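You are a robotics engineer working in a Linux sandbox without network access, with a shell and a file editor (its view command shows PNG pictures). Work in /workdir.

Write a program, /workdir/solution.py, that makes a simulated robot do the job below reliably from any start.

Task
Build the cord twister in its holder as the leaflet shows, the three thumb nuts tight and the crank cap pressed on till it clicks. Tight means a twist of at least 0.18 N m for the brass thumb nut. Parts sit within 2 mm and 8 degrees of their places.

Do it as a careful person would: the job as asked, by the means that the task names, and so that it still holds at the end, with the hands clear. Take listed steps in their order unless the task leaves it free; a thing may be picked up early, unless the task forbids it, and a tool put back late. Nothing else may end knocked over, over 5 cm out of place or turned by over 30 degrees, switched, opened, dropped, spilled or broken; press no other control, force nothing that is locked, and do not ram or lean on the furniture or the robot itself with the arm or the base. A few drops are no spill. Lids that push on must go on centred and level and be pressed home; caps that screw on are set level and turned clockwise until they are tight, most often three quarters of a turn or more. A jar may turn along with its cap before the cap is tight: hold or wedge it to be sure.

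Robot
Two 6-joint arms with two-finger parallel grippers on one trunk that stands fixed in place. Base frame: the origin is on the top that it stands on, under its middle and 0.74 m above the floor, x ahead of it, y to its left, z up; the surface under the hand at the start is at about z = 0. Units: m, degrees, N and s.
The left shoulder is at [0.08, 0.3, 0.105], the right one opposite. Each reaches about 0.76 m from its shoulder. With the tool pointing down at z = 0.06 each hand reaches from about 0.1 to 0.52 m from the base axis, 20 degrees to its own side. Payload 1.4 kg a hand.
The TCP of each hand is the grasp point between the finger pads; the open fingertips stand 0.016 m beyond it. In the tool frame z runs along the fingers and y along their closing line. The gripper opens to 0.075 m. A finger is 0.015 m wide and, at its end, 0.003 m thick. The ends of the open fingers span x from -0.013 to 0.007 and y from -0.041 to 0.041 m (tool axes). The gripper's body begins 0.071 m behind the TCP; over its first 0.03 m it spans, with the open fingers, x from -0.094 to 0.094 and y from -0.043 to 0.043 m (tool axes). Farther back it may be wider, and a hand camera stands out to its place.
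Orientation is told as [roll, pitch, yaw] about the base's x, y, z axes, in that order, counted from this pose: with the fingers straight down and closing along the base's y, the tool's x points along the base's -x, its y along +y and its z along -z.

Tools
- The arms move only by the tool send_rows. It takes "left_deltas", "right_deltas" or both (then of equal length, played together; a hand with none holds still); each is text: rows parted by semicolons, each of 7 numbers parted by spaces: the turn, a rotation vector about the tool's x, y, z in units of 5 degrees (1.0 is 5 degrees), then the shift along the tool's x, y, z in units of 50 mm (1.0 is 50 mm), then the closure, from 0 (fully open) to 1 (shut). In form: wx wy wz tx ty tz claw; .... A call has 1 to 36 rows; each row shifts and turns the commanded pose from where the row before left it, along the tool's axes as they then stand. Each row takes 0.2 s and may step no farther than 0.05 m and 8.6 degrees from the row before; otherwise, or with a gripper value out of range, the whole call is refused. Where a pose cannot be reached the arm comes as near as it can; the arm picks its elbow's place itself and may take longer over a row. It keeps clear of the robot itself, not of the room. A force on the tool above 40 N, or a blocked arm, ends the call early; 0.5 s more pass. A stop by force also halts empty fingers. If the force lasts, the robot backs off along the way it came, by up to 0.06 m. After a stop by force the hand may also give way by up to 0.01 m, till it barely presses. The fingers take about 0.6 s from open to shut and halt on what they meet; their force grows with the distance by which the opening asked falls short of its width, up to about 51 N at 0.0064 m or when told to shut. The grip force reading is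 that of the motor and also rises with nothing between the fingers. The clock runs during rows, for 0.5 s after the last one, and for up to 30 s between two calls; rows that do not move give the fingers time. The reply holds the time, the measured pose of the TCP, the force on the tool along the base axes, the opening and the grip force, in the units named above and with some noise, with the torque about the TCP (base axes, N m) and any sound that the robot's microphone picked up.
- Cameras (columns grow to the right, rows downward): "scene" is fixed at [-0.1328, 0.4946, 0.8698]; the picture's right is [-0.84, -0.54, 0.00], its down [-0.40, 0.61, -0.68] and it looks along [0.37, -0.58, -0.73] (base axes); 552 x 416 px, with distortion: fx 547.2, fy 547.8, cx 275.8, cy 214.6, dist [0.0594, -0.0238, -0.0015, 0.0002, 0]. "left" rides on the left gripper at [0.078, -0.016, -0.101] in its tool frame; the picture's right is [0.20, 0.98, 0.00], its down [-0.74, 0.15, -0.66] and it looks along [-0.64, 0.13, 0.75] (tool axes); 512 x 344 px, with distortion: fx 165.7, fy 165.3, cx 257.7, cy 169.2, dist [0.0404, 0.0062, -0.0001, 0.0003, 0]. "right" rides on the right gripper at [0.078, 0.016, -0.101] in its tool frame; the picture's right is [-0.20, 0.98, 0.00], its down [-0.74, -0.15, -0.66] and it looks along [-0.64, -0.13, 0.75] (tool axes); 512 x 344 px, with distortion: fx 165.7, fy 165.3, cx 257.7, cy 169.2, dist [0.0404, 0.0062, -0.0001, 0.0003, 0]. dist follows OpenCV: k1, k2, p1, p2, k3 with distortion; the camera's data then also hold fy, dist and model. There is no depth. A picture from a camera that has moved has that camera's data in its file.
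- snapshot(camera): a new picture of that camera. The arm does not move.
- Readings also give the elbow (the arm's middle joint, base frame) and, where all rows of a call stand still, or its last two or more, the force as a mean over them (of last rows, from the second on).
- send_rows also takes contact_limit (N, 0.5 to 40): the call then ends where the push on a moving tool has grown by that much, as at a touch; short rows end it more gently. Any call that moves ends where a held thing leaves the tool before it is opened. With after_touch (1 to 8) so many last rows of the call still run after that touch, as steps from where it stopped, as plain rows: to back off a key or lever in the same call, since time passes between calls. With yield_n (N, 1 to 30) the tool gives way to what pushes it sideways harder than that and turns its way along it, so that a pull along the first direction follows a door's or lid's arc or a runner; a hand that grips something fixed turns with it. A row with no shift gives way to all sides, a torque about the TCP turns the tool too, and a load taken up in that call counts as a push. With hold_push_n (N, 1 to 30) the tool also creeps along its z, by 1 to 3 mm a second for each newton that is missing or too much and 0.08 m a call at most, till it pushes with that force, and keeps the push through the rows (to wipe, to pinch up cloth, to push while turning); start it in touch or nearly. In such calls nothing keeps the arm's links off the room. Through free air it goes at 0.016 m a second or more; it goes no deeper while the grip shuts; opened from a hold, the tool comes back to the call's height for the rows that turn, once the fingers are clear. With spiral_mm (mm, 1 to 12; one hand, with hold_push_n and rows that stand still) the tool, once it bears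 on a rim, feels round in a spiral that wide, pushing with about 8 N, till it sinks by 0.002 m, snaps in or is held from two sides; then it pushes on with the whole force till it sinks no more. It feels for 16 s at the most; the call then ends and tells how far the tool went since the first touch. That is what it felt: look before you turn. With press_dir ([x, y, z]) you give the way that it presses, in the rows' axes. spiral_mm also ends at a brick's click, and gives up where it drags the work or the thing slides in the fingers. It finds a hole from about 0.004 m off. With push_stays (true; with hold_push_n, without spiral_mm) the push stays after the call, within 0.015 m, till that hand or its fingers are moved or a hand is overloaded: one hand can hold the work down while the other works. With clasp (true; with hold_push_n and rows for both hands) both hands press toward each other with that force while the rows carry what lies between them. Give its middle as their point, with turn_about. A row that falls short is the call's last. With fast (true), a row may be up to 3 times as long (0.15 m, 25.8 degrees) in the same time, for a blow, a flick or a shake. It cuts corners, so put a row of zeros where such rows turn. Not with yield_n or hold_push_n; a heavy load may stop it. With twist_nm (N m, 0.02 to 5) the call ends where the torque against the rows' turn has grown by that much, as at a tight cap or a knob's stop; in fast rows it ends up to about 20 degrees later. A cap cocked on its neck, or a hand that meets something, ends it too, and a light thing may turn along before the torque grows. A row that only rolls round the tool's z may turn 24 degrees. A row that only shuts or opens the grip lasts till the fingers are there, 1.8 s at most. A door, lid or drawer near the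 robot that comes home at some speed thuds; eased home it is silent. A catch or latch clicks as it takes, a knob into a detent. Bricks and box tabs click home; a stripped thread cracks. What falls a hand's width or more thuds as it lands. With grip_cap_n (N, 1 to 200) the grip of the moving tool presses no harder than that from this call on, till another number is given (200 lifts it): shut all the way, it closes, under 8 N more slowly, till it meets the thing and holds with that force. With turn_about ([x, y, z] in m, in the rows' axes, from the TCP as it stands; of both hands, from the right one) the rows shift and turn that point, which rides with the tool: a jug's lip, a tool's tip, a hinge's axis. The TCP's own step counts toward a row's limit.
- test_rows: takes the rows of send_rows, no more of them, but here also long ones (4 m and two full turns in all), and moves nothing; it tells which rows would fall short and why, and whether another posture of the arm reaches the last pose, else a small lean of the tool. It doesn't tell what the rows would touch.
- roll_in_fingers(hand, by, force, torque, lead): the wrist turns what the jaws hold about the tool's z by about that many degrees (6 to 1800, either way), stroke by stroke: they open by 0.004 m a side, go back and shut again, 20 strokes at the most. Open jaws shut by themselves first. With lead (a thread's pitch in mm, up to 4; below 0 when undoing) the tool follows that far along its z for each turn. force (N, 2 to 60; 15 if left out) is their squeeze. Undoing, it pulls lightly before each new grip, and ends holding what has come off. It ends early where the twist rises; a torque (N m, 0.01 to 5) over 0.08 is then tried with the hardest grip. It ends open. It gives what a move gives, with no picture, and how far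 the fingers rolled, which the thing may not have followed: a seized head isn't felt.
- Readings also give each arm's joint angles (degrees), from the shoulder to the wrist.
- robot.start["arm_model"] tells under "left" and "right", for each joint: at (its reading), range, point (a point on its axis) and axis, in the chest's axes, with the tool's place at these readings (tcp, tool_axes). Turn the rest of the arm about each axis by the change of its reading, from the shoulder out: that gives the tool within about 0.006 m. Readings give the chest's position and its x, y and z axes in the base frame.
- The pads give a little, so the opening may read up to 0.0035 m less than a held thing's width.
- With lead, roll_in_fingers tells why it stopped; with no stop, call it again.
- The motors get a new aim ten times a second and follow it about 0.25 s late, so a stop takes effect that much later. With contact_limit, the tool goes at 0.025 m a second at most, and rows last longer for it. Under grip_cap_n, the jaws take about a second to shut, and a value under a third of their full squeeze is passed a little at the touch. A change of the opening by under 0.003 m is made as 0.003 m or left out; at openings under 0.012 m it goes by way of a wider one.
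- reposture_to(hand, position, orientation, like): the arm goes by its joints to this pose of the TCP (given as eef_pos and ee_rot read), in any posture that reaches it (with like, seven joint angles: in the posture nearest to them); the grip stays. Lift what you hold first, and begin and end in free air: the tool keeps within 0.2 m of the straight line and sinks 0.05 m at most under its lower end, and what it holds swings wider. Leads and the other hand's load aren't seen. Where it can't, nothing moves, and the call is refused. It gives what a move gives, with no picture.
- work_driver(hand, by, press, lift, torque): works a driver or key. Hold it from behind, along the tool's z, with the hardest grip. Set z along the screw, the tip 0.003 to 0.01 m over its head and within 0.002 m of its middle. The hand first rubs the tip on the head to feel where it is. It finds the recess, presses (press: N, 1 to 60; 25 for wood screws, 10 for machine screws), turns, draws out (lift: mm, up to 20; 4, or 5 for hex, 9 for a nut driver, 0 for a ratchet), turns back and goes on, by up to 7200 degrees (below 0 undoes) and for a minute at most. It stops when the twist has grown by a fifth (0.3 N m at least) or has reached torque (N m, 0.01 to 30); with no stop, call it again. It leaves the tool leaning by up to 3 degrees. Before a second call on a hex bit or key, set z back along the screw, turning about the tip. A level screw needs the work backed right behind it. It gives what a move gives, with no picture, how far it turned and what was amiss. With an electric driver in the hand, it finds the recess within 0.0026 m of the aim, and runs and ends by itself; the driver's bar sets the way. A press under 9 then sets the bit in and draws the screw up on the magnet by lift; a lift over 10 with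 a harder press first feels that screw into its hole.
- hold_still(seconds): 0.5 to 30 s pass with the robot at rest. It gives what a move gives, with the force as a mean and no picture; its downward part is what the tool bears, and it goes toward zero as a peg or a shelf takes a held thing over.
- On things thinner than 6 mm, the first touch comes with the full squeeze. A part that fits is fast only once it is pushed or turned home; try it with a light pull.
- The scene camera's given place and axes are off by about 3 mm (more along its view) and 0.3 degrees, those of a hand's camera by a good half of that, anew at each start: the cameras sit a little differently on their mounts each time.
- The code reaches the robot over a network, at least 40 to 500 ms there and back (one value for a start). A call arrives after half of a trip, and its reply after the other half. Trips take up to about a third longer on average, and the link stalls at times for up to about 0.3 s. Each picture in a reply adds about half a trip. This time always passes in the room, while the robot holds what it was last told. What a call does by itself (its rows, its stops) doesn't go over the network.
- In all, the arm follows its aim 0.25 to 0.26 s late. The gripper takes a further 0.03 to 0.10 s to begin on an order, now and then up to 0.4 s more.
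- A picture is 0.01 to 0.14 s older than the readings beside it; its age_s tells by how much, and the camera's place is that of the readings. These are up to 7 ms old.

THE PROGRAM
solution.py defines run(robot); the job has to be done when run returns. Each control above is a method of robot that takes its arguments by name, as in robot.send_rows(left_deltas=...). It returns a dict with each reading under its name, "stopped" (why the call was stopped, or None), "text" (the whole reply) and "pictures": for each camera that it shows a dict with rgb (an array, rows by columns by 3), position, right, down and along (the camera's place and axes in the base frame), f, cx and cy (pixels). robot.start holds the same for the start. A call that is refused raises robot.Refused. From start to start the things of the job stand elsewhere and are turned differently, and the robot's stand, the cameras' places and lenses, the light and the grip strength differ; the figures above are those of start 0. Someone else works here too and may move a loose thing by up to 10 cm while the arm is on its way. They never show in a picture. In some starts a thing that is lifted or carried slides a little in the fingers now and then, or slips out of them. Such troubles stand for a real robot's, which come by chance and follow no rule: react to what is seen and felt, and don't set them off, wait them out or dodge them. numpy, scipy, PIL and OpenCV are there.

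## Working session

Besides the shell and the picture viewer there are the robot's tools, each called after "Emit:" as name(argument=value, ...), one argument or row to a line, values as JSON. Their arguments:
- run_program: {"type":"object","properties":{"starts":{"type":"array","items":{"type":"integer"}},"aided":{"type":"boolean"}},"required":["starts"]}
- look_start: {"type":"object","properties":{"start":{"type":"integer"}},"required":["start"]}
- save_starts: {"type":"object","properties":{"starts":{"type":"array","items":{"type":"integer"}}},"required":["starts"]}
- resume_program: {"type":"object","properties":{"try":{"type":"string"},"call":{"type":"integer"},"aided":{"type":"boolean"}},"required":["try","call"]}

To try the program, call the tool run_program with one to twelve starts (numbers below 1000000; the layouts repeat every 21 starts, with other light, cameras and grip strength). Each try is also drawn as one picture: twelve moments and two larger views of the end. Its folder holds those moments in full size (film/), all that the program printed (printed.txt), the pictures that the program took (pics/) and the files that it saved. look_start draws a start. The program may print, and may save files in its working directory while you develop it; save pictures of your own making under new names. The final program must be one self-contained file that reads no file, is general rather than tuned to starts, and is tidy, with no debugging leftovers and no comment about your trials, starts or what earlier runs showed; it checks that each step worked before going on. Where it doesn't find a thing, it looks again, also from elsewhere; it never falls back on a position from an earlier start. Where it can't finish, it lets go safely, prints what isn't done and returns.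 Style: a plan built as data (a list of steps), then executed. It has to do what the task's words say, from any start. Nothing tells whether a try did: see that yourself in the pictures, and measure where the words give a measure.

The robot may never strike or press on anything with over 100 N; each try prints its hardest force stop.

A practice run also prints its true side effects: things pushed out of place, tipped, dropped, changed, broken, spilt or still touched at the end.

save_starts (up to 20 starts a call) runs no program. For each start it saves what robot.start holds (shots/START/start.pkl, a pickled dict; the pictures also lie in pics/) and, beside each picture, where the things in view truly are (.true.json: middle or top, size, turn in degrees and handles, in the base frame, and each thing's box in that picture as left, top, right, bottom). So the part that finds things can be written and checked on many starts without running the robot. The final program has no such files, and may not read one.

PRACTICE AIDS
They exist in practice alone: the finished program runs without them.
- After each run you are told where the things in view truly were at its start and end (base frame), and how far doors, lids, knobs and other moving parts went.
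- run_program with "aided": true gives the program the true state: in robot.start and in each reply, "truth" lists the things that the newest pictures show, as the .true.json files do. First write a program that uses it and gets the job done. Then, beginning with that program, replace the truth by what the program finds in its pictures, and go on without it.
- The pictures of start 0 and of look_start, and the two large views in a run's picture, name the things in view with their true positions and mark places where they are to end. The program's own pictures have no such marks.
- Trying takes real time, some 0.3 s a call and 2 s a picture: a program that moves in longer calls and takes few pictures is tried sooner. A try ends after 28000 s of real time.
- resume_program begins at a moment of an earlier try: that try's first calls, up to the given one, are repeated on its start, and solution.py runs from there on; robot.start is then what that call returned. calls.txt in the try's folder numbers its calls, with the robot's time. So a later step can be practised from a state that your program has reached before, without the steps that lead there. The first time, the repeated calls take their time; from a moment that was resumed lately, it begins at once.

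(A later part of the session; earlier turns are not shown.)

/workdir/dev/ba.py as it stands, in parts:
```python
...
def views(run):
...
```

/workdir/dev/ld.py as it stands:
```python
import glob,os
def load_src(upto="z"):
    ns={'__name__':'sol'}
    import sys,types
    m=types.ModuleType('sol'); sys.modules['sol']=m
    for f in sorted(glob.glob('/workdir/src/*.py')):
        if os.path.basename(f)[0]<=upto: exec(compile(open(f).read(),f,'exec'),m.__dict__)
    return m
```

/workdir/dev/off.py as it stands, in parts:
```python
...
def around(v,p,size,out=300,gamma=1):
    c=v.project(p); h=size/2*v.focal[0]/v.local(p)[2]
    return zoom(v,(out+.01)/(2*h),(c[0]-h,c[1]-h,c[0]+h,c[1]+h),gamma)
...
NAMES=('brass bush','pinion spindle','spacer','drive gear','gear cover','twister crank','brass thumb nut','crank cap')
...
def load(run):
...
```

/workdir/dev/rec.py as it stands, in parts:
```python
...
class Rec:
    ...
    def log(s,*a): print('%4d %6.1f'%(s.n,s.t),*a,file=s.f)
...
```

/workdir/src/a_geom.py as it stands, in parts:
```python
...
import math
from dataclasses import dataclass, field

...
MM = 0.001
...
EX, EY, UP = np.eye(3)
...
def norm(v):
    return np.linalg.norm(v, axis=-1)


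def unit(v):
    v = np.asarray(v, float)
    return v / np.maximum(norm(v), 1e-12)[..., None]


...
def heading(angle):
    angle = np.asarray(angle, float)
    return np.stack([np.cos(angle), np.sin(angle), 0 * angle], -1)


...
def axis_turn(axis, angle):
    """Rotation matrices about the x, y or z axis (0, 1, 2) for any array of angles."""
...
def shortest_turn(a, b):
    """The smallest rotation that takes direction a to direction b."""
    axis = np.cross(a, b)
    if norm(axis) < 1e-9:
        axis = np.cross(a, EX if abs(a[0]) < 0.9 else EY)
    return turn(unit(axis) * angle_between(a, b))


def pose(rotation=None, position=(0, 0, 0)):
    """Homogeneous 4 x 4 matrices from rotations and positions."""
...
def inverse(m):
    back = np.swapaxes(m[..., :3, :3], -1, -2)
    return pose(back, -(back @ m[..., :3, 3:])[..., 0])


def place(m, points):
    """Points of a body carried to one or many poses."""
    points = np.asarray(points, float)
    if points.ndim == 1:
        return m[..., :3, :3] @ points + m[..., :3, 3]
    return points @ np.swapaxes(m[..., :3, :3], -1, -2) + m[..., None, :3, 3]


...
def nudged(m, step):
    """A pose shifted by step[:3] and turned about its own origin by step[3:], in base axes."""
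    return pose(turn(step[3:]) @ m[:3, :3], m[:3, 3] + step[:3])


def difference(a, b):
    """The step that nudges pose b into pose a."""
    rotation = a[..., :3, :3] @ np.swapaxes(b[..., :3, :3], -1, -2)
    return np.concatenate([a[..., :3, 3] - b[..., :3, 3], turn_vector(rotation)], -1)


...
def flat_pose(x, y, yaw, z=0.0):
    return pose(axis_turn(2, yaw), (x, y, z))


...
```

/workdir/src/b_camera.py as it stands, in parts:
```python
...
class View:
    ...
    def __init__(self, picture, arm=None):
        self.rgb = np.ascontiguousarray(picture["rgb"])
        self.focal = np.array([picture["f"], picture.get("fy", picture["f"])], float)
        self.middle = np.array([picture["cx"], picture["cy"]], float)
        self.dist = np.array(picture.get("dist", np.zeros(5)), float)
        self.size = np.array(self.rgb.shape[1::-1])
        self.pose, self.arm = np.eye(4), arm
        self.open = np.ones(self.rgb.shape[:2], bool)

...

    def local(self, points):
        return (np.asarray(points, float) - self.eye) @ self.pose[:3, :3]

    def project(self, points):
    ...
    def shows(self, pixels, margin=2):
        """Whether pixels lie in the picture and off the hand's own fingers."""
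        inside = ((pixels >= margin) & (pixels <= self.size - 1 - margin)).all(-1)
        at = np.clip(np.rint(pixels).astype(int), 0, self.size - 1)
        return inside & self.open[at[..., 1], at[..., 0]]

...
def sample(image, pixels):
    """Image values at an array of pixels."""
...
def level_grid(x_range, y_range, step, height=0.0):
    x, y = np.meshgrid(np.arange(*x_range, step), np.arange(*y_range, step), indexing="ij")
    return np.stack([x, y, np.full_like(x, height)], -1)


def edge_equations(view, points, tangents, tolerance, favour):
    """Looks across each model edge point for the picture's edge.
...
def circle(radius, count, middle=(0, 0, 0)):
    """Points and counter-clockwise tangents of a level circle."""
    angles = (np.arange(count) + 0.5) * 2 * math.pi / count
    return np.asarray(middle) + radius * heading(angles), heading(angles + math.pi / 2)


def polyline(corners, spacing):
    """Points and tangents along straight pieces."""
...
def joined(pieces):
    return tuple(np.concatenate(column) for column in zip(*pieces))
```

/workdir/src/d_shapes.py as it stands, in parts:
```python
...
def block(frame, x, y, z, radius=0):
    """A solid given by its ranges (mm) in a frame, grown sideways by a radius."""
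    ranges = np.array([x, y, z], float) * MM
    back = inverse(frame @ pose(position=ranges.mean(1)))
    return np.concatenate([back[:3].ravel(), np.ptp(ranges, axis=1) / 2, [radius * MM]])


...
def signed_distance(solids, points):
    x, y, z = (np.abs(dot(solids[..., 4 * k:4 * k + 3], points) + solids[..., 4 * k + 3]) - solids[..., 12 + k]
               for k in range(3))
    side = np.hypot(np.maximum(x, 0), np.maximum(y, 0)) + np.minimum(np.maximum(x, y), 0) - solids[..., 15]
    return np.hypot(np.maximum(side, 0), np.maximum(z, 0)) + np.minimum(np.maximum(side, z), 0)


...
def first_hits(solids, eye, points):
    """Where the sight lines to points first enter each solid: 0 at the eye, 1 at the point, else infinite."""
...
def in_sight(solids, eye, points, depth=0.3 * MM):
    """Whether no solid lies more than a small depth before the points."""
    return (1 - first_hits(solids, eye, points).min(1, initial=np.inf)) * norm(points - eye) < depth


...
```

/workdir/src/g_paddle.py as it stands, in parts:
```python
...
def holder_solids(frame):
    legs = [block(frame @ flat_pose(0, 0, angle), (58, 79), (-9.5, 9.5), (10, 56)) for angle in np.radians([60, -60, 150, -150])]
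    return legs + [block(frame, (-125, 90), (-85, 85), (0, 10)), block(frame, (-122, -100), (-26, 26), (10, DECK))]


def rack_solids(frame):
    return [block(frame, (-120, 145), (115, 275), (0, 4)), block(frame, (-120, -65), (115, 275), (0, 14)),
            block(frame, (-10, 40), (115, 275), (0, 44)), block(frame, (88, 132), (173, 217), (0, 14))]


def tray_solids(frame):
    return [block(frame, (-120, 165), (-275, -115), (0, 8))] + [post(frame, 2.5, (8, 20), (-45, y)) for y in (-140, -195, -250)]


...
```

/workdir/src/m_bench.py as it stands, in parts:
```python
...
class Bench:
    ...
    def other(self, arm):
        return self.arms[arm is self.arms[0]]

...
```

View /workdir/tmp/a.png

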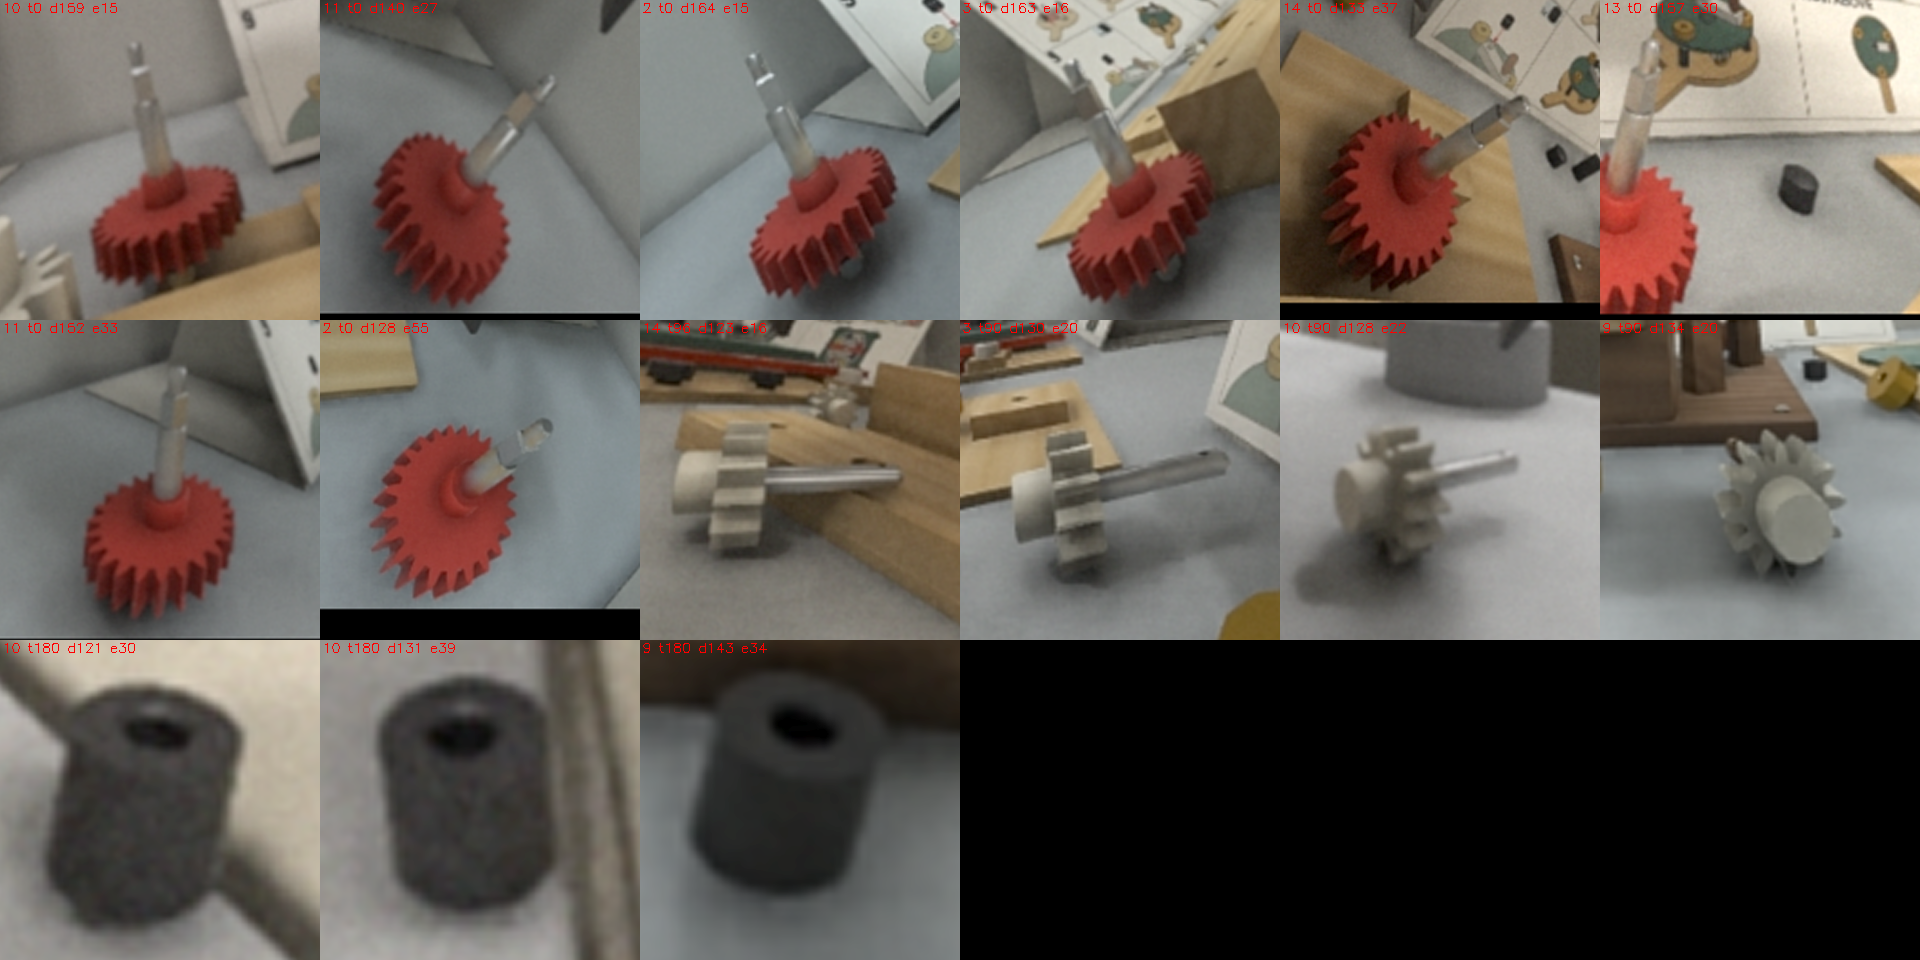

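```bash
cd /workdir
cat > src/h_parts.py <<'E'


# ---------------------------------------------------------------- the parts

BRASS, BLACK, CREAM, RED, GREEN, BROWN, STEEL = range(7)


@dataclass(frozen=True)
class Piece:
    """A cylinder or, without a radius, a box of one colour; mm in the part's frame, z up as built."""

    colour: int
    z: tuple
    radius: float = 0
    x: tuple = (0, 0)
    y: tuple = (0, 0)
    teeth: int = 0

    def solid(self, frame):
        return block(frame, self.x, self.y, self.z, self.radius)

    @property
    def bulk(self):
        """The piece as it looks: a gear's outline lies within its tips."""
        return replace(self, radius=self.radius - 1.5) if self.teeth else self

    def edges(self, spacing):
        if self.radius:
            count = max(12, round(2 * math.pi * self.radius / spacing))
            return joined([circle(self.radius * MM, count, np.array([self.x[0], self.y[0], z]) * MM) for z in self.z])
        ring = [(self.x[i], self.y[j]) for i, j in ((0, 0), (1, 0), (1, 1), (0, 1), (0, 0))]
        lines = [[(*xy, z) for xy in ring] for z in self.z] + [[(*xy, z) for z in self.z] for xy in ring[1:]]
        return joined([polyline(np.array(line) * MM, spacing * MM) for line in lines])

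    def flanks(self, eye):
        """The two straight lines that bound a cylinder as seen from an eye."""
        middle = np.array([self.x[0], self.y[0], 0]) * MM
        way = eye - middle
        angles = math.atan2(way[1], way[0]) + np.array([-1, 1]) * math.acos(min(1, self.radius * MM / norm(way[:2])))
        heights = np.arange(self.z[0] + 1, self.z[1] - 0.5, 2.0) * MM
        points = (middle + self.radius * MM * heading(angles)[:, None] + heights[:, None] * UP).reshape(-1, 3)
        return points, 0 * points + UP


@dataclass(eq=False)
class Kind:
    """A kind of part: its pieces, and its holes as (z, radius, x, y) on the end faces."""

    name: str
    count: int
    pieces: tuple
    holes: tuple = ()
    either_way_up: bool = False

    def __post_init__(self):
        self.height = max(piece.z[1] for piece in self.pieces) * MM
        self.middle = self.height / 2 * UP
        self.colours = np.array([piece.colour for piece in self.pieces])
        self.bulk = np.array([piece.bulk.solid(WORLD) for piece in self.pieces])
        self.rims = joined([piece.bulk.edges(2 + piece.radius / 16) for piece in self.pieces])
        self.mouths = [circle(radius * MM, 12, np.array([x, y, z]) * MM) for z, radius, x, y in self.holes]
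        levels = [replace(piece, z=(z, z)) for piece in self.pieces for z in np.linspace(*piece.z, 2 + int(np.ptp(piece.z) / 6))]
        self.points = np.unique(np.concatenate([level.edges(3 + level.radius / 16)[0] for level in levels]), axis=0)
        self.size = norm(self.points - self.middle).max()

    def solids(self, frame):
        return [piece.solid(frame) for piece in self.pieces]

    def colour_along(self, eye, points):
        """The colour met on the way from an eye through points, all in the part's frame; -1 past the part."""
        hits = first_hits(self.bulk, eye, points)
        return np.where(np.isfinite(hits.min(1)), self.colours[hits.argmin(1)], -1)

    def outline(self, eye):
        """The edges in sight of an eye: points, tangents, and the colours to their left and right."""
        points, tangents = joined([self.rims] + [piece.bulk.flanks(eye) for piece in self.pieces if piece.radius])
        seen = in_sight(self.bulk, eye, points)
        points, tangents = points[seen], tangents[seen]
        aside = 0.4 * MM * unit(np.cross(points - eye, tangents))
        sides = self.colour_along(eye, np.concatenate([points - aside, points + aside])).reshape(2, -1).T
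        edges = [(points, tangents, sides)]
        for points, tangents in self.mouths:
            upward = points[0, 2] > 0
            if unit(eye - points[0])[2] * (1 if upward else -1) > 0.35:
                seen = in_sight(self.bulk, eye, points)
                edges.append((points[seen], tangents[seen] * (-1 if upward else 1), np.tile((self.colours[0], HOLE), (seen.sum(), 1))))
        return joined(edges)


HOLE = -2
BUSH = Kind("brass bush", 3, (Piece(BRASS, (8, 16.5), 8.5), Piece(BRASS, (0, 8), 5.8)), ((16.5, 3.3, 0, 0), (0, 3.3, 0, 0)))
PINION = Kind("pinion spindle", 3, (Piece(CREAM, (36, 46), 14, teeth=12), Piece(CREAM, (46, 55), 7), Piece(STEEL, (0, 36), 3)))
DRIVE = Kind("drive gear", 1, (Piece(RED, (16.5, 26.5), 26, teeth=24), Piece(RED, (26.5, 35), 7), Piece(RED, (8, 16.5), 7),
                               Piece(STEEL, (0, 8), 4), Piece(STEEL, (35, 57), 5), Piece(STEEL, (57, 70), 4.2), Piece(STEEL, (70, 80), 3)))
SPACER = Kind("spacer", 3, (Piece(BLACK, (0, 28), 7),), ((28, 3.5, 0, 0), (0, 3.5, 0, 0)), either_way_up=True)
COVER = Kind("gear cover", 1, (Piece(GREEN, (0, 4), 64), Piece(GREEN, (4, 19), 10)),
             ((19, 5.3, 0, 0), *((4, 3.5, *at) for at in STUDS)))
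NUT = Kind("brass thumb nut", 3, (Piece(BRASS, (0, 14), 12.8),), ((14, 3.3, 0, 0), (0, 3.3, 0, 0)), either_way_up=True)
CRANK = Kind("crank", 1, (Piece(STEEL, (0, 10), x=(-9, 56), y=(-9, 9)), Piece(BROWN, (10, 40), 7, (47, 47))), ((10, 4.2, 0, 0),))
CAP = Kind("crank cap", 1, (Piece(BLACK, (0, 13.5), 8),), ((0, 3.2, 0, 0),))
KINDS = (BUSH, PINION, DRIVE, SPACER, COVER, NUT, CRANK, CAP)
E
sed -i 's/from dataclasses import dataclass, field/from dataclasses import dataclass, field, replace/' src/a_geom.py
cat >> dev/off.py <<'E'
KIND=dict(zip(NAMES,KINDS))
def fixtures(F): return [s for f in (room_solids,holder_solids,rack_solids,tray_solids,paddle_solids) for s in f(F)]
E
cat > tmp/t20.py <<'E'
import sys;sys.path.insert(0,'dev')
from off import *
import glob
C={}
def add(n,v,px,W):
    px=px[v.shows(px)]
    if len(px):
        c=sample(v.rgb,px)/W+1; lv=np.percentile(v.rgb[v.open][::7,1],75)/W[1]; C.setdefault(n,[]).append(np.c_[c[:,1]/lv,np.log(c[:,0]/c[:,1]),np.log(c[:,1]/c[:,2])][np.random.permutation(len(c))[:12]])
for run in sorted(glob.glob('runs/00[78]_*')):
    b=load(run); S=fixtures(b.paddle); G=level_grid((.12,.2),(-.35,.2),.006).reshape(-1,3); Wh={}
    for a in b.arms:
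        c=np.concatenate([sample(v.rgb,v.project(G))[v.shows(v.project(G))&(v.local(G)[:,2]>0)] for v in b.views if v.arm is a]); w=np.median(c/c[:,1:2].clip(1),0); Wh[a]=w
    for v in b.views+b.close:
        W=Wh[v.arm]; v.rgb=cv2.blur(v.rgb,(2,2))
        for n,P in(('table',G),('wood',place(b.paddle,level_grid((-.06,-.015),(.12,.27),.006,.004).reshape(-1,3))),('deck',place(b.paddle,level_grid((-.045,.045),(-.045,.045),.006,.059).reshape(-1,3))),('holder',place(b.paddle,level_grid((-.12,.085),(-.08,.08),.006,.01).reshape(-1,3))),('table2',place(b.paddle,level_grid((-.12,.16),(.09,.11),.006,0).reshape(-1,3)))):
            P=P[in_sight(S,v.eye,P,1*MM)&(norm(P-v.eye)<.3)&(v.local(P)[:,2]>0)]; add(n,v,v.project(P),W)
        for t in b.truth:
            if t['name'] not in KIND or norm(t['at']-v.eye)>.3 or v.local(t['at'])[2]<0 or not in_sight(S,v.eye,t['at'][None])[0]: continue
            k=KIND[t['name']]
            if k is PINION and t['tilt']>70: 
                continue
            if t['tilt']!=0: continue
            F=pose(position=t['at']-k.middle)
            if k is CRANK: F=flat_pose(*t['at'][:2],np.radians(t['yaw']),t['at'][2]-.02)@pose(position=(-.0235,0,0))
            for pc in k.pieces:
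                if min(pc.radius or 9,np.ptp(pc.z)+4)<6: continue
                P=place(F,np.array([np.mean(pc.x),np.mean(pc.y),np.mean(pc.z)])*MM)+np.random.normal(0,(pc.radius or 6)*.3*MM,(30,3))*[1,1,.5]
                P=P[k.colour_along(place(inverse(F),v.eye),place(inverse(F),P))==pc.colour]
                add(t['name']+str(pc.colour),v,v.project(P),W)
        for t in b.truth:
            if t['name']=='pinion spindle' and norm(t['at']-v.eye)<.3 and v.local(t['at'])[2]>0 and in_sight(S,v.eye,t['at'][None])[0] and t['tilt']==90:
                pass
for n,l in C.items():
    X=np.concatenate(l); print('%-18s'%n,len(X),*[np.percentile(X[:,i],[2,10,50,90,98]) for i in range(3)])
b=load('runs/008_start10'); print([(t['name'],t['centre'],t['yaw'],t['tilt']) for t in b.truth if t['name'] in('pinion spindle','twister crank','gear cover','cover board')])
E
python tmp/t20.py
```

```text
table              3786 [0.29 0.72 0.98 1.09 1.21] [-0.02 -0.01 -0.    0.02  0.26] [-0.02 -0.01 -0.    0.02  0.8 ]
holder             4721 [0.15 0.24 0.41 0.59 0.74] [0.14 0.2  0.27 0.33 0.38] [0.1  0.16 0.27 0.38 0.57]
spacer3            8603 [0.12 0.16 0.61 0.97 1.07] [-0.04 -0.01  0.02  0.22  0.32] [-0.03 -0.01  0.03  0.36  0.49]
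brass thumb nut5   2291 [0.19 0.34 0.74 1.03 1.16] [-0.01 -0.01  0.01  0.27  0.37] [-0.01 -0.01  0.01  0.37  1.08]
brass thumb nut6   2045 [0.12 0.3  0.58 0.98 1.27] [-0.01 -0.    0.2   0.31  0.65] [-0.01 -0.    0.38  1.18  1.9 ]
deck               4149 [0.3  0.66 0.88 1.05 1.14] [0.14 0.16 0.18 0.22 0.3 ] [0.22 0.26 0.32 0.4  0.52]
gear cover4        2556 [0.11 0.23 0.5  0.69 0.91] [-0.36 -0.31 -0.22 -0.05  0.17] [0.04 0.07 0.1  0.21 0.4 ]
table2             2959 [0.34 0.57 0.81 0.97 1.05] [-0.01 -0.01  0.01  0.08  0.27] [-0.01 -0.01  0.01  0.12  0.34]
drive gear1        1115 [0.18 0.31 0.55 0.8  0.97] [-0.01  0.01  0.22  0.71  1.1 ] [-0.    0.01  0.12  0.27  0.34]
twister crank0     1419 [0.21 0.43 0.85 1.36 1.6 ] [-0.03 -0.    0.03  0.2   0.47] [-0.03 -0.01  0.03  0.26  0.4 ]
wood               1703 [0.35 0.56 0.83 0.98 1.07] [0.14 0.17 0.19 0.24 0.39] [0.21 0.28 0.34 0.4  0.75]
brass bush0        2862 [0.11 0.27 0.52 0.99 1.23] [-0.01  0.02  0.28  0.44  0.6 ] [-0.01  0.05  1.09  1.83  2.63]
crank cap1         931 [0.14 0.19 0.36 0.9  1.03] [-0.03 -0.01  0.02  0.17  0.21] [-0.04 -0.02  0.01  0.27  0.35]
[('pinion spindle', [0.145, 0.095, 0.014], 78.0, 90), ('pinion spindle', [0.45, -0.06, 0.014], -92.0, 90), ('pinion spindle', [0.381, 0.116, 0.035], 145.0, 3), ('gear cover', [0.434, -0.348, 0.018], -84.0, 0), ('twister crank', [0.274, -0.349, 0.028], 38.0, 0), ('cover board', [0.362, -0.355, 0.01], -84.0, 0)]
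```

```bash
cd /workdir; sed -i 's/^KIND=dict(zip(NAMES,KINDS))/KIND=dict(zip(NAMES,(BUSH,PINION,SPACER,DRIVE,COVER,CRANK,NUT,CAP)))/' dev/off.py
python - <<'E'
s=open('/workdir/tmp/t20.py').read()
s=s.replace("""            if k is PINION and t['tilt']>70: 
                continue
            if t['tilt']!=0: continue
""","""            if t['tilt']!=0 and not(k is PINION and t['tilt']==90): continue
""").replace("            for pc in k.pieces:","""            if k is PINION: F=pose(axis_turn(2,np.radians(t['yaw']+int(sys.argv[1])))@axis_turn(1,np.pi/2),t['at'])@pose(position=-k.middle)
            for pc in k.pieces:""")
s=s[:s.index("b=load('runs/008_start10')")].replace("00[78]_*","008_*")
open('/workdir/tmp/t20.py','w').write(s)
E
python tmp/t20.py 0 | sort; for a in 90 180 270; do python tmp/t20.py $a | grep pinion; done
```

```text
brass bush0        2144 [0.12 0.29 0.53 1.   1.18] [-0.01  0.    0.27  0.44  0.59] [-0.01  0.01  1.07  1.76  2.57]
brass thumb nut0   1504 [0.13 0.28 0.56 0.94 1.41] [-0.01  0.    0.27  0.41  0.66] [-0.01  0.01  1.06  1.45  2.2 ]
crank cap1         675 [0.16 0.2  0.38 0.93 1.07] [-0.03 -0.01  0.01  0.18  0.2 ] [-0.04 -0.02  0.01  0.28  0.35]
deck               2720 [0.32 0.67 0.89 1.05 1.13] [0.14 0.16 0.18 0.22 0.26] [0.23 0.26 0.32 0.39 0.49]
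drive gear3        2394 [0.08 0.15 0.27 0.85 0.95] [-0.01  0.    1.08  1.33  1.54] [-0.    0.01  0.16  0.33  0.42]
gear cover4        1567 [0.15 0.26 0.53 0.7  0.97] [-0.37 -0.3  -0.22 -0.01  0.17] [0.04 0.07 0.1  0.21 0.35]
holder             3336 [0.16 0.23 0.42 0.59 0.75] [0.15 0.2  0.27 0.33 0.38] [0.1  0.16 0.27 0.38 0.53]
pinion spindle2    2805 [0.32 0.48 0.83 1.03 1.15] [-0.01 -0.01  0.01  0.2   0.22] [-0.01 -0.01  0.02  0.36  0.41]
spacer1            2242 [0.07 0.16 0.21 0.77 1.01] [-0.05 -0.02  0.02  0.18  0.28] [-0.04 -0.02  0.03  0.3   0.39]
table              2523 [0.35 0.74 0.99 1.09 1.22] [-0.02 -0.01 -0.    0.02  0.23] [-0.02 -0.01 -0.    0.02  0.72]
table2             2084 [0.33 0.54 0.82 0.98 1.07] [-0.01 -0.01  0.01  0.14  0.34] [-0.01 -0.01  0.01  0.17  0.35]
twister crank5     1112 [0.17 0.2  0.25 0.8  1.04] [-0.01  0.07  0.41  0.5   0.53] [-0.    0.06  0.31  0.47  0.55]
twister crank6     1023 [0.45 0.62 0.83 1.17 1.42] [-0.02 -0.    0.03  0.18  0.28] [-0.03 -0.01  0.03  0.3   0.37]
wood               1241 [0.39 0.57 0.84 0.99 1.07] [0.14 0.17 0.2  0.23 0.31] [0.21 0.28 0.35 0.41 0.78]
pinion spindle2    2588 [0.37 0.55 0.75 0.99 1.17] [-0.01 -0.    0.02  0.19  0.22] [-0.02 -0.01  0.03  0.33  0.4 ]
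pinion spindle2    2650 [0.43 0.58 0.84 1.01 1.07] [-0.01 -0.01  0.01  0.19  0.21] [-0.01 -0.01  0.02  0.34  0.39]
pinion spindle2    2819 [0.29 0.47 0.8  1.1  1.34] [-0.    0.02  0.05  0.17  0.85] [-0.    0.02  0.11  0.26  0.36]
```

```bash
cd /workdir; cat >> src/d_shapes.py <<'E'


def carried(solids, frames):
    """Solids of a body, carried to one or many poses."""
    moved = solids[:, :12].reshape(-1, 3, 4) @ inverse(frames)[..., None, :, :]
    moved = moved.reshape(moved.shape[:-2] + (12,))
    return np.concatenate([moved, np.broadcast_to(solids[:, 12:], moved.shape[:-1] + (4,))], -1)


def floor_height(solids, points):
    """The height of the highest solid over or under each point."""
    eye = np.array([0.3, 0, 100.0])
    return eye[2] * (1 - first_hits(solids, eye, points * (1, 1, 0)).min(1).clip(0, 1))
E
cat > src/i_see.py <<'E'


# ---------------------------------------------------------------- seeing the parts

def ramp(value, zero, one):
    return np.clip((value - zero) / (one - zero), 0, 1)


def likeness(rgb, white):
    """How much colours look like each of the parts' colours, from 0 to 1."""
    red, green, blue = np.moveaxis(rgb / white.astype(np.float32) + 0.03, -1, 0)
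    warm, yellow = np.log(red / green), np.log(green / blue)
    return np.stack([ramp(yellow, 0.5, 0.75) * ramp(warm, 0.7, 0.55) * ramp(green, 0.12, 0.22),
                     ramp(green, 0.66, 0.42) * ramp(yellow, 0.22, 0.12) * ramp(np.abs(warm), 0.16, 0.08),
                     ramp(yellow + warm, 0.05, 0.11) * ramp(yellow + warm, 0.42, 0.3) * ramp(green, 0.3, 0.45),
                     ramp(warm, 0.55, 0.8), ramp(warm, -0.05, -0.13),
                     ramp(warm, 0.29, 0.37) * ramp(warm, 0.7, 0.55) * ramp(yellow, 0.65, 0.5) * ramp(green, 0.7, 0.5),
                     0 * green], -1)


def edge_favour(view, sides):
    """Prefers edges that have the model's colours on the right sides."""
    rows, (left_colour, right_colour) = np.arange(len(sides)), sides.T

    def favour(left, right):
        change = likeness(left, view.white) - likeness(right, view.white)
        seen = np.maximum(change[rows, :, left_colour], -change[rows, :, right_colour])
        result = 0.15 + 0.85 * ramp(seen, 0.05, 0.5)
        result[(left_colour == right_colour) | ((sides == STEEL) | (sides < 0)).all(1)] = 0.6
        darker = ramp(right.sum(-1) / (left.sum(-1) + 1), 0.95, 0.7)
        return np.where(right_colour[:, None] == HOLE, darker, result)
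    return favour


def fit_edges(kind, frame, views, solids, tolerances, spread=(8 * MM, 25 * DEG)):
    """Moves a part until its edges lie on those in the views. Gives the frame and the share of edges found."""
    start = frame = frame @ pose(position=kind.middle)
    hold = np.diag(np.repeat(spread, 3) ** -2.0) if np.ndim(spread) == 1 else spread
    for tolerance in tolerances:
        firm, push, found, sought = hold.copy(), hold @ difference(start, frame), 0, 1e-9
        base = frame @ pose(position=-kind.middle)
        for view in views:
            points, tangents, sides = kind.outline(place(inverse(base), view.eye))
            points, tangents = place(base, points), tangents @ base[:3, :3].T
            seen = view.shows(view.project(points)) & in_sight(view.blocks(solids), view.eye, points, 1.5 * MM)
            if seen.sum() < 6:
                continue
            rows, misses, support = edge_equations(view, points[seen], tangents[seen], tolerance, edge_favour(view, sides[seen]))
            weight = np.where(sides[seen, 0] == sides[seen, 1], 0.4, 1.0)
            rows = np.c_[rows, np.cross(points[seen] - frame[:3, 3], rows)] * weight[:, None]
            firm, push = firm + rows.T @ rows, push + rows.T @ (misses * weight)
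            found, sought = found + support @ weight ** 2, sought + weight @ weight
        frame = nudged(frame, np.linalg.solve(firm, push))
    return frame @ pose(position=-kind.middle), found / sought


def colour_overlap(kind, frames, views, solids):
    """For each frame, how well the part would cover just the patches of its colours in the views."""
    middle, colours = place(frames, kind.middle).mean(0), np.unique(kind.colours[kind.colours != STEEL])
    pieces = carried(kind.bulk, frames)
    steps = np.linspace(-1, 1, 23) * (kind.size + 4 * MM)
    across = np.stack(np.meshgrid(steps, steps, 0), -1).reshape(-1, 3)
    across = across[norm(across) <= steps[-1]]
    both, either = np.zeros(len(frames)), 1e-9
    for view in views:
        points = middle + across @ shortest_turn(UP, middle - view.eye).T
        pixels = view.project(points)
        points, pixels = points[view.shows(pixels)], pixels[view.shows(pixels)]
        hits = first_hits(pieces, view.eye, points).reshape(len(points), *pieces.shape[:2])
        cover = first_hits(view.blocks(solids), view.eye, points).min(1)
        shown = np.where(hits.min(2) < cover[:, None] + 0.015, kind.colours[hits.argmin(2)], -1)[..., None] == colours
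        like = (likeness(sample(view.rgb, pixels), view.white)[:, colours] * (cover > 1 - steps[-1] / norm(middle - view.eye))[:, None])[:, None]
        both, either = both + np.minimum(shown, like).sum((0, 2)), either + np.maximum(shown, like).sum((0, 2))
    return both / either


def nearest_views(views, point, solids, count):
    """The closest views that show a point."""
    showing = [view for view in views if view.local(point)[2] > 0.03 and view.shows(view.project(point), 8)
               and in_sight(view.blocks(solids), view.eye, point[None], 4 * MM)[0]]
    return sorted(showing, key=lambda view: norm(view.eye - point))[:count]


def colour_spots(views, points, colours, reach=0.42):
    """For points (..., 3), how much the views agree that a patch of each colour is there."""
    total, count = np.zeros(points.shape[:-1] + (len(colours),)), np.zeros(points.shape[:-1])
    for view in views:
        like = likeness(cv2.GaussianBlur(view.rgb.astype(np.float32), (0, 0), 0.8), view.white)
        like[..., CREAM] = cv2.erode(like[..., CREAM], np.ones((3, 3), np.uint8))
        like[..., BLACK] -= 0.8 * cv2.blur(like[..., BLACK] * view.open, (41, 41))
        near = (norm(points - view.eye) < reach) & (view.local(points)[..., 2] > 0.03)
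        pixels = view.project(points[near])
        weight = view.shows(pixels) * np.minimum(1, 0.25 / norm(points[near] - view.eye)) ** 3
        total[near] += weight[:, None] * sample(cv2.GaussianBlur(like[..., colours], (0, 0), 1.5), pixels).reshape(len(pixels), len(colours))
        count[near] += weight
    return total / (count[..., None] + 0.5)


def colour_middle(point, colour, radius, views):
    """Draws a point to the middle of the patches of a colour around it."""
    steps = np.linspace(-1, 1, 15) * radius
    across = np.stack(np.meshgrid(steps, steps, 0), -1).reshape(-1, 3)
    across = across[norm(across) <= radius]
    for _ in range(3):
        firm, push = 0.02 * np.eye(3), np.zeros(3)
        for view in views:
            facing = shortest_turn(UP, point - view.eye)
            pixels = view.project(point + across @ facing.T)
            like = likeness(sample(view.rgb, pixels), view.white)[:, colour] * view.shows(pixels)
            weight = view.shows(pixels).mean() ** 4 * min(1, like.mean() * 5)
            firm += weight * facing[:, :2] @ facing[:, :2].T
            push += weight * facing @ (like @ across) / (like.sum() + 1e-6)
        point = point + np.linalg.solve(firm, push)
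    return point


def postures(kind):
    """Ways in which a kind of part may lie about."""
    tilts = {COVER: (0,), CRANK: (0, 20), DRIVE: (0, 36, 105), PINION: (0, 45, 73, 95, 180)}.get(kind, (0, 25, 50, 70, 90, 180))
    turns = [axis_turn(2, angle) @ axis_turn(1, tilt * DEG) for tilt in tilts
             for angle in np.arange(0, 2 * math.pi, math.pi / 6)[:1 if tilt % 180 == 0 and kind not in (CRANK, COVER) else None]]
    if kind is CRANK:
        turns = [axis_turn(2, angle) @ axis_turn(0, roll * DEG) @ axis_turn(1, pitch * DEG) for angle in np.arange(0, 2 * math.pi, math.pi / 12)
                 for roll, pitch in ((0, 0), (0, 15), (0, -15), (90, 0), (-90, 0))]
    return np.array(turns)


def recognise(kind, point, views, solids, tries=3):
    """The best fit of a kind of part to the patch of its colour at a point: its frame and a score up to 1."""
    lead = kind.lead
    point = colour_middle(point, lead.colour, 1.3 * math.hypot(lead.radius, np.ptp(lead.z) / 2) * MM, views)
    turns = postures(kind)
    frames = pose(turns, point - turns @ kind.heart)
    rough = colour_overlap(kind, frames, views[:4], solids)
    if rough.max() < 0.2:
        return frames[0], 0.0
    if kind in (PINION, CRANK, COVER):
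        likely = np.argsort(-rough)[:24]
        frames, rough = frames[likely], rough[likely] + [fit_edges(kind, frame, views[:3], solids, [1.5])[1] for frame in frames[likely]]
    return max((appraised(kind, frame, views, solids, (2.5, 1.6, 1, 0.6)) for frame in frames[np.argsort(-rough)[:tries]]), key=lambda fit: fit[1])


def appraised(kind, frame, views, solids, tolerances):
    """A loose part's frame fitted to the views, and a score for its edges, its colours and its resting on something."""
    frame, edges = fit_edges(kind, frame, views, solids, tolerances)
    gap = signed_distance(np.asarray(solids), place(frame, kind.points)[:, None]).min()
    return frame, (edges + colour_overlap(kind, frame[None], views, solids)[0]) / 2 * (0.4 + 0.6 * ramp(abs(gap), 9 * MM, 2 * MM))


def find_parts(views, ground, solids, kinds=KINDS, heights=(7, 14, 22, 32), spare=4):
    """Parts that stand on a grid of ground points: (score, kind, frame), best first, none overlapping."""
    colours = sorted({kind.lead.colour for kind in kinds})
    points = ground[:, :, None] + np.array(heights)[:, None] * MM * UP
    votes = np.nan_to_num(colour_spots(views, points, colours))
    fits = []
    for colour, vote in zip(colours, np.moveaxis(votes, -1, 0)):
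        rivals = [kind for kind in kinds if kind.lead.colour == colour]
        vote = ndimage.gaussian_filter(vote, (rivals[0].lead.radius / 12,) * 2 + (0,))
        for _ in range(sum(kind.count for kind in rivals) + spare):
            spot = points[np.unravel_index(vote.argmax(), vote.shape)]
            if vote.max() < 0.1:
                break
            vote[norm((points - spot)[..., :2]) < (9 + rivals[0].lead.radius) * MM] = 0
            near = nearest_views(views, spot, solids, 6)
            for kind in rivals if len(near) > 1 else ():
                frame, score = recognise(kind, spot, near, solids)
                fits.append((score, kind, frame))
    found = []
    for score, kind, frame in sorted(fits, key=lambda fit: -fit[0]):
        heart = place(frame, kind.heart)
        if score > 0.2 and all(signed_distance(carried(other.bulk, at), heart).min() > 3 * MM for _, other, at in found):
            found.append((score, kind, frame))
    return found
E
python - <<'E'
s=open('/workdir/src/h_parts.py').read()
s=s.replace('''        self.colours = np.array([piece.colour for piece in self.pieces])
''','''        self.colours = np.array([piece.colour for piece in self.pieces])
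        self.lead = self.pieces[0]
        own = [piece for piece in self.pieces if piece.colour == self.lead.colour]
        self.heart = np.average([(piece.x[0], piece.y[0], np.mean(piece.z)) for piece in own], 0,
                                [piece.radius * np.ptp(piece.z) for piece in own]) * MM
''').replace("(Piece(STEEL, (0, 10), x=(-9, 56), y=(-9, 9)), Piece(BROWN, (10, 40), 7, (47, 47)))","(Piece(BROWN, (10, 40), 7, (47, 47)), Piece(STEEL, (0, 10), x=(-9, 56), y=(-9, 9)))")
s=s.replace("HOLE = -2\n","").replace("BRASS, BLACK, CREAM, RED, GREEN, BROWN, STEEL = range(7)","BRASS, BLACK, CREAM, RED, GREEN, BROWN, STEEL = range(7)\nHOLE = -2")
open('/workdir/src/h_parts.py','w').write(s)
s=open('/workdir/src/b_camera.py').read()
s=s.replace('''    def local(self''','''    def blocks(self, solids):
        """Solids that may hide things in this picture: the given ones, and the arms as they then stood."""
        return np.concatenate([solids, self.arm_solids])

    def local(self''',1).replace('''        self.pose, self.arm = np.eye(4), arm
''','''        self.pose, self.arm, self.arm_solids = np.eye(4), arm, np.zeros((0, 16))
''').replace('''    @property
    def eye(self):''','''    @functools.cached_property
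    def white(self):
        """The colour of a well lit grey thing in this picture."""
        return self.arm.tint * np.percentile(self.rgb[::3, ::3, 1][self.open[::3, ::3]], 75)

    @property
    def eye(self):''')
open('/workdir/src/b_camera.py','w').write(s)
E
cat >> dev/off.py <<'E'
def ready(run):
    b=load(run); G=level_grid((.12,.2),(-.35,.2),.006).reshape(-1,3)
    for a in b.arms:
        c=np.concatenate([sample(v.rgb,v.project(G))[v.shows(v.project(G))&(v.local(G)[:,2]>0)] for v in b.views if v.arm is a]); a.tint=np.median(c/c[:,1:2].clip(1),0)
    for v in b.views+b.close: v.__dict__.setdefault('arm_solids',np.zeros((0,16)))
    b.S=np.array(fixtures(b.paddle)); return b
def draw(v,kind,F,size=None,out=200,gamma=.7):
    im,d=around(v,place(F,kind.middle),size or 2.6*kind.size+.006,out,gamma); P,T,s=kind.outline(place(inverse(F),v.eye)); d(place(F,P)); return im
def centre(kind,F):
    P=kind.points; return place(F,(P.min(0)+P.max(0))/2)
E
cat > tmp/t21.py <<'E'
import sys;sys.path.insert(0,'dev')
from off import *
import glob
runs=sorted(glob.glob('runs/00[78]_*'))[int(sys.argv[1])::2]
for run in runs:
    b=ready(run); t0=time.process_time()
    G=place(b.paddle,level_grid((-.29,.26),(-.35,.35),.004)); G[...,2]=floor_height(holder_solids(b.paddle)[4:5]+rack_solids(b.paddle)+tray_solids(b.paddle)[:1],G.reshape(-1,3)).reshape(G.shape[:2])
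    F=find_parts(b.views,G,b.S); o=[]; used=set(); res=[]
    for t in b.truth:
        if t['name'] not in KIND: continue
        k=KIND[t['name']]; m=[(norm(centre(f[1],f[2])-t['at']),i) for i,f in enumerate(F)]; d,i=min(m)
        if d>.012: o.append('MISS %s %s'%(k.name,(place(inverse(b.paddle),t['at'])/MM).round())); continue
        used.add(i); s,kk,fr=F[i]; tilt=np.degrees(np.arccos(fr[2,2])); e=abs(tilt-t['tilt']); e=min(e,abs(180-tilt-t['tilt'])) if k.either_way_up else e
        res.append((k.name,s,d,e,fr,t,kk.name))
        if kk is not k or d>.003 or e>12 or s<.45: o.append('%s as %s s%.2f d%.1f tilt %d/%d'%(k.name[-6:],kk.name[-6:],s,d*1000,tilt,t['tilt']))
    print(run[5:],'%.0fs'%(time.process_time()-t0),o,'FALSE',['%s %.2f %s'%(f[1].name[-6:],f[0],(place(inverse(b.paddle),f[2][:3,3])/MM).round()) for i,f in enumerate(F) if i not in used and f[0]>.3],flush=True)
    pickle.dump(res,open(run+'/found.pkl','wb'))
E
export OMP_NUM_THREADS=1 OPENBLAS_NUM_THREADS=1; (python tmp/t21.py 0 > tmp/o1.txt 2>&1 &  python tmp/t21.py 1 > tmp/o2.txt 2>&1; wait); cat tmp/o1.txt tmp/o2.txt | cut -c1-700
```

```text
007_start0 11s ['s bush as s bush s0.55 d2.8 tilt 174/0', 'MISS pinion spindle [-184.  295.   14.]', 'MISS pinion spindle [146. 107.  10.]', 'MISS spacer [ -87. -168.   22.]', 'MISS pinion spindle [-226.   69.   10.]', 'spacer as spacer s0.29 d5.8 tilt 26/0', 'MISS gear cover [  78. -175.   18.]', 'crank as crank s0.24 d6.2 tilt 12/0', 'mb nut as s bush s0.43 d1.7 tilt 11/0'] FALSE []
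007_start3 12s ['MISS brass bush [-222.  169.    8.]', 'MISS pinion spindle [139.  75.  14.]', 'spacer as nk cap s0.40 d6.6 tilt 56/90', 'MISS pinion spindle [-174.  325.   10.]', 's bush as s bush s0.39 d2.5 tilt 60/70', 'MISS pinion spindle [-186. -149.   10.]', 'MISS crank [-188.  -23.   20.]', 'mb nut as mb nut s0.62 d2.8 tilt 14/0', 'mb nut as mb nut s0.63 d1.9 tilt 12/0', 'mb nut as mb nut s0.45 d1.4 tilt 45/45', 'nk cap as nk cap s0.45 d2.1 tilt 93/0'] FALSE []
007_start6 11s ['MISS pinion spindle [-195.  247.   14.]', 'MISS pinion spindle [107. 125.  18.]', 'MISS spacer [-13. -38.  24.]', 'MISS pinion spindle [143. -44.  10.]', 'MISS gear cover [  95. -195.   18.]', 'MISS crank [ -62. -333.   20.]', 'mb nut as mb nut s0.51 d1.5 tilt 90/0', 'mb nut as mb nut s0.57 d1.0 tilt 17/0', 'MISS crank cap [-15.  40.  17.]'] FALSE [' cover 0.49 [  87. -186.    6.]']
008_start10 12s ['s bush as s bush s0.46 d3.7 tilt 40/0', 'MISS pinion spindle [-203.  250.   14.]', 'MISS pinion spindle [102.  95.  14.]', 'MISS pinion spindle [ 33. 271.  35.]', ' cover as  cover s0.42 d7.5 tilt 6/0', 'MISS crank [ -74. -194.   28.]', 'nk cap as nk cap s0.58 d1.3 tilt 23/180'] FALSE ['crank 0.42 [ -95. -155.   10.]']
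008_start12 13s ['MISS brass bush [-235.   53.    8.]', 'MISS pinion spindle [ 57. 307.  18.]', 'MISS spacer [151.  16.  14.]', 'MISS brass bush [-224.  228.    8.]', 'MISS pinion spindle [-164.  261.   14.]', 'MISS spacer [-134.  -64.    7.]', 'MISS brass bush [-33. 147.   8.]', 'MISS pinion spindle [ 53. 177.  18.]', 'MISS spacer [-193.   28.   14.]', 'MISS drive gear [120. 292.  44.]', 'MISS gear cover [  95. -145.   18.]', 'MISS crank [  45. -275.   20.]', 'MISS brass thumb nut [ -80. -182.   15.]', 'MISS brass thumb nut [-166. -195.    7.]', 'MISS crank cap [121. 134.   7.]', 'MISS brass thumb nut [10. 10. 17.]'] FALSE ['mb nut 0.73 [ -81. -233.    9.]', 'spacer 0.66 [-148. -111.    7.]
008_start14 12s ['pindle as nk cap s0.24 d3.0 tilt 102/96', 'MISS spacer [ -23. -201.   22.]', 'MISS pinion spindle [-236.  -45.   14.]', 'MISS pinion spindle [-25. 296.  14.]', 'MISS spacer [107. -17.  14.]', ' cover as  cover s0.32 d6.7 tilt 5/6', 'MISS crank [-134.   56.   28.]', 'mb nut as s bush s0.41 d2.4 tilt 86/0', 'mb nut as s bush s0.41 d3.3 tilt 76/0'] FALSE []
008_start3 11s ['MISS pinion spindle [139.  75.  14.]', 'MISS spacer [107. -10.   7.]', 'MISS pinion spindle [-186. -149.   10.]', 'MISS crank [-188.  -23.   20.]', 'mb nut as s bush s0.47 d3.9 tilt 15/0', 'mb nut as mb nut s0.60 d2.0 tilt 15/0', 'nk cap as nk cap s0.69 d0.8 tilt 14/0'] FALSE []
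007_start1 12s ['MISS pinion spindle [-194.  260.   14.]', 'MISS pinion spindle [-175.  -45.   10.]', 'MISS pinion spindle [-72. 306.  10.]', 'MISS gear cover [   2. -323.   14.]', 'crank as crank s0.42 d0.9 tilt 2/0', 'mb nut as mb nut s0.70 d1.9 tilt 15/0', 'mb nut as mb nut s0.50 d2.2 tilt 13/0', 'mb nut as s bush s0.46 d1.6 tilt 4/180', 'nk cap as nk cap s0.32 d1.7 tilt 81/0'] FALSE []
007_start4 12s ['MISS pinion spindle [-234.  215.   14.]', 'MISS pinion spindle [-163.  299.   10.]', 'MISS pinion spindle [-228.   66.   10.]', 'spacer as spacer s0.68 d3.0 tilt 90/90', 'MISS gear cover [  95. -195.   18.]', 'crank as crank s0.23 d2.2 tilt 9/11', 'mb nut as s bush s0.48 d2.1 tilt 80/22', 'mb nut as s bush s0.46 d3.5 tilt 10/0', 'nk cap as nk cap s0.74 d3.7 tilt 2/0', 'mb nut as s bush s0.41 d1.2 tilt 10/0'] FALSE []
007_start7 15s ['MISS pinion spindle [-179.  121.   14.]', 'pindle as spacer s0.27 d11.6 tilt 91/90', 'MISS pinion spindle [-226.  -30.   10.]', ' cover as  cover s0.31 d10.2 tilt 8/0', 'crank as crank s0.44 d1.5 tilt 1/0', 'mb nut as s bush s0.38 d4.4 tilt 54/0', 'mb nut as s bush s0.41 d2.9 tilt 79/0', 'mb nut as s bush s0.43 d2.4 tilt 90/0'] FALSE []
008_start11 13s ['MISS pinion spindle [-219.  223.   14.]', 's bush as s bush s0.36 d0.7 tilt 18/0', 'pindle as nk cap s0.38 d10.4 tilt 57/80', 'MISS pinion spindle [149. -45.  10.]', 'spacer as spacer s0.32 d5.7 tilt 179/0', ' cover as  cover s0.46 d4.9 tilt 4/0', 'MISS crank [ -11. -164.   28.]', 'MISS brass thumb nut [-17.  46.  17.]', 'mb nut as mb nut s0.36 d2.4 tilt 21/0', 'mb nut as s bush s0.47 d4.8 tilt 39/0', 'nk cap as nk cap s0.51 d8.6 tilt 2/0', 'MISS spacer [-36.   1.  24.]'] FALSE ['crank 0.40 [   7. -183.   25.]', 'nk cap 0.32 [-265. -196.   16.]']
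008_start13 15s ['MISS brass bush [-170.  236.    8.]', 'MISS pinion spindle [ 58. 271.  14.]', 'MISS spacer [ -62. -150.   11.]', 'MISS brass bush [-30. 118.  12.]', 'MISS pinion spindle [-207. -148.   10.]', 'MISS spacer [ -46. -200.   22.]', 'MISS brass bush [-154.   53.    8.]', 'MISS pinion spindle [107. 102.  18.]', 'MISS spacer [-84. -20.  24.]', 'MISS drive gear [125.   4.  40.]', 'MISS gear cover [  95. -245.   18.]', 'MISS crank [-202.  -13.   20.]', 'MISS brass thumb nut [-126. -316.   12.]', 'MISS brass thumb nut [ 63. -96.  17.]', 'MISS brass thumb nut [-160. -216.    7.]', 'MISS crank cap [148. -95.   7.]'] FALSE ['nk cap 0.82 [148. -45.  -2.]', 's bush 0.80 [-30. 169.   3.]', 
008_start2 13s ['MISS pinion spindle [100. 165.  18.]', 'pindle as nk cap s0.31 d8.1 tilt 63/90', 'MISS spacer [ -35. -229.   22.]', 'MISS pinion spindle [-161.  195.   10.]', ' cover as  cover s0.47 d11.1 tilt 8/0', 'MISS crank [156. -59.  20.]', 'mb nut as s bush s0.39 d3.9 tilt 20/0', 'mb nut as s bush s0.45 d0.8 tilt 10/0', 'mb nut as mb nut s0.37 d2.0 tilt 90/15', 'nk cap as nk cap s0.34 d1.7 tilt 71/0'] FALSE []
008_start9 12s ['MISS pinion spindle [ 69. 249.  18.]', 'MISS pinion spindle [-198.  -59.   14.]', 'spacer as spacer s0.28 d4.4 tilt 17/0', 's bush as s bush s0.28 d4.5 tilt 42/0', 'pindle as nk cap s0.30 d10.8 tilt 58/73', 'MISS gear cover [  33. -204.   18.]', 'MISS crank [131. -63.  20.]', 'mb nut as s bush s0.39 d2.8 tilt 42/0', 'mb nut as mb nut s0.41 d3.1 tilt 16/0', 'mb nut as mb nut s0.51 d1.4 tilt 66/51'] FALSE ['crank 0.36 [175. -54.  16.]']
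```

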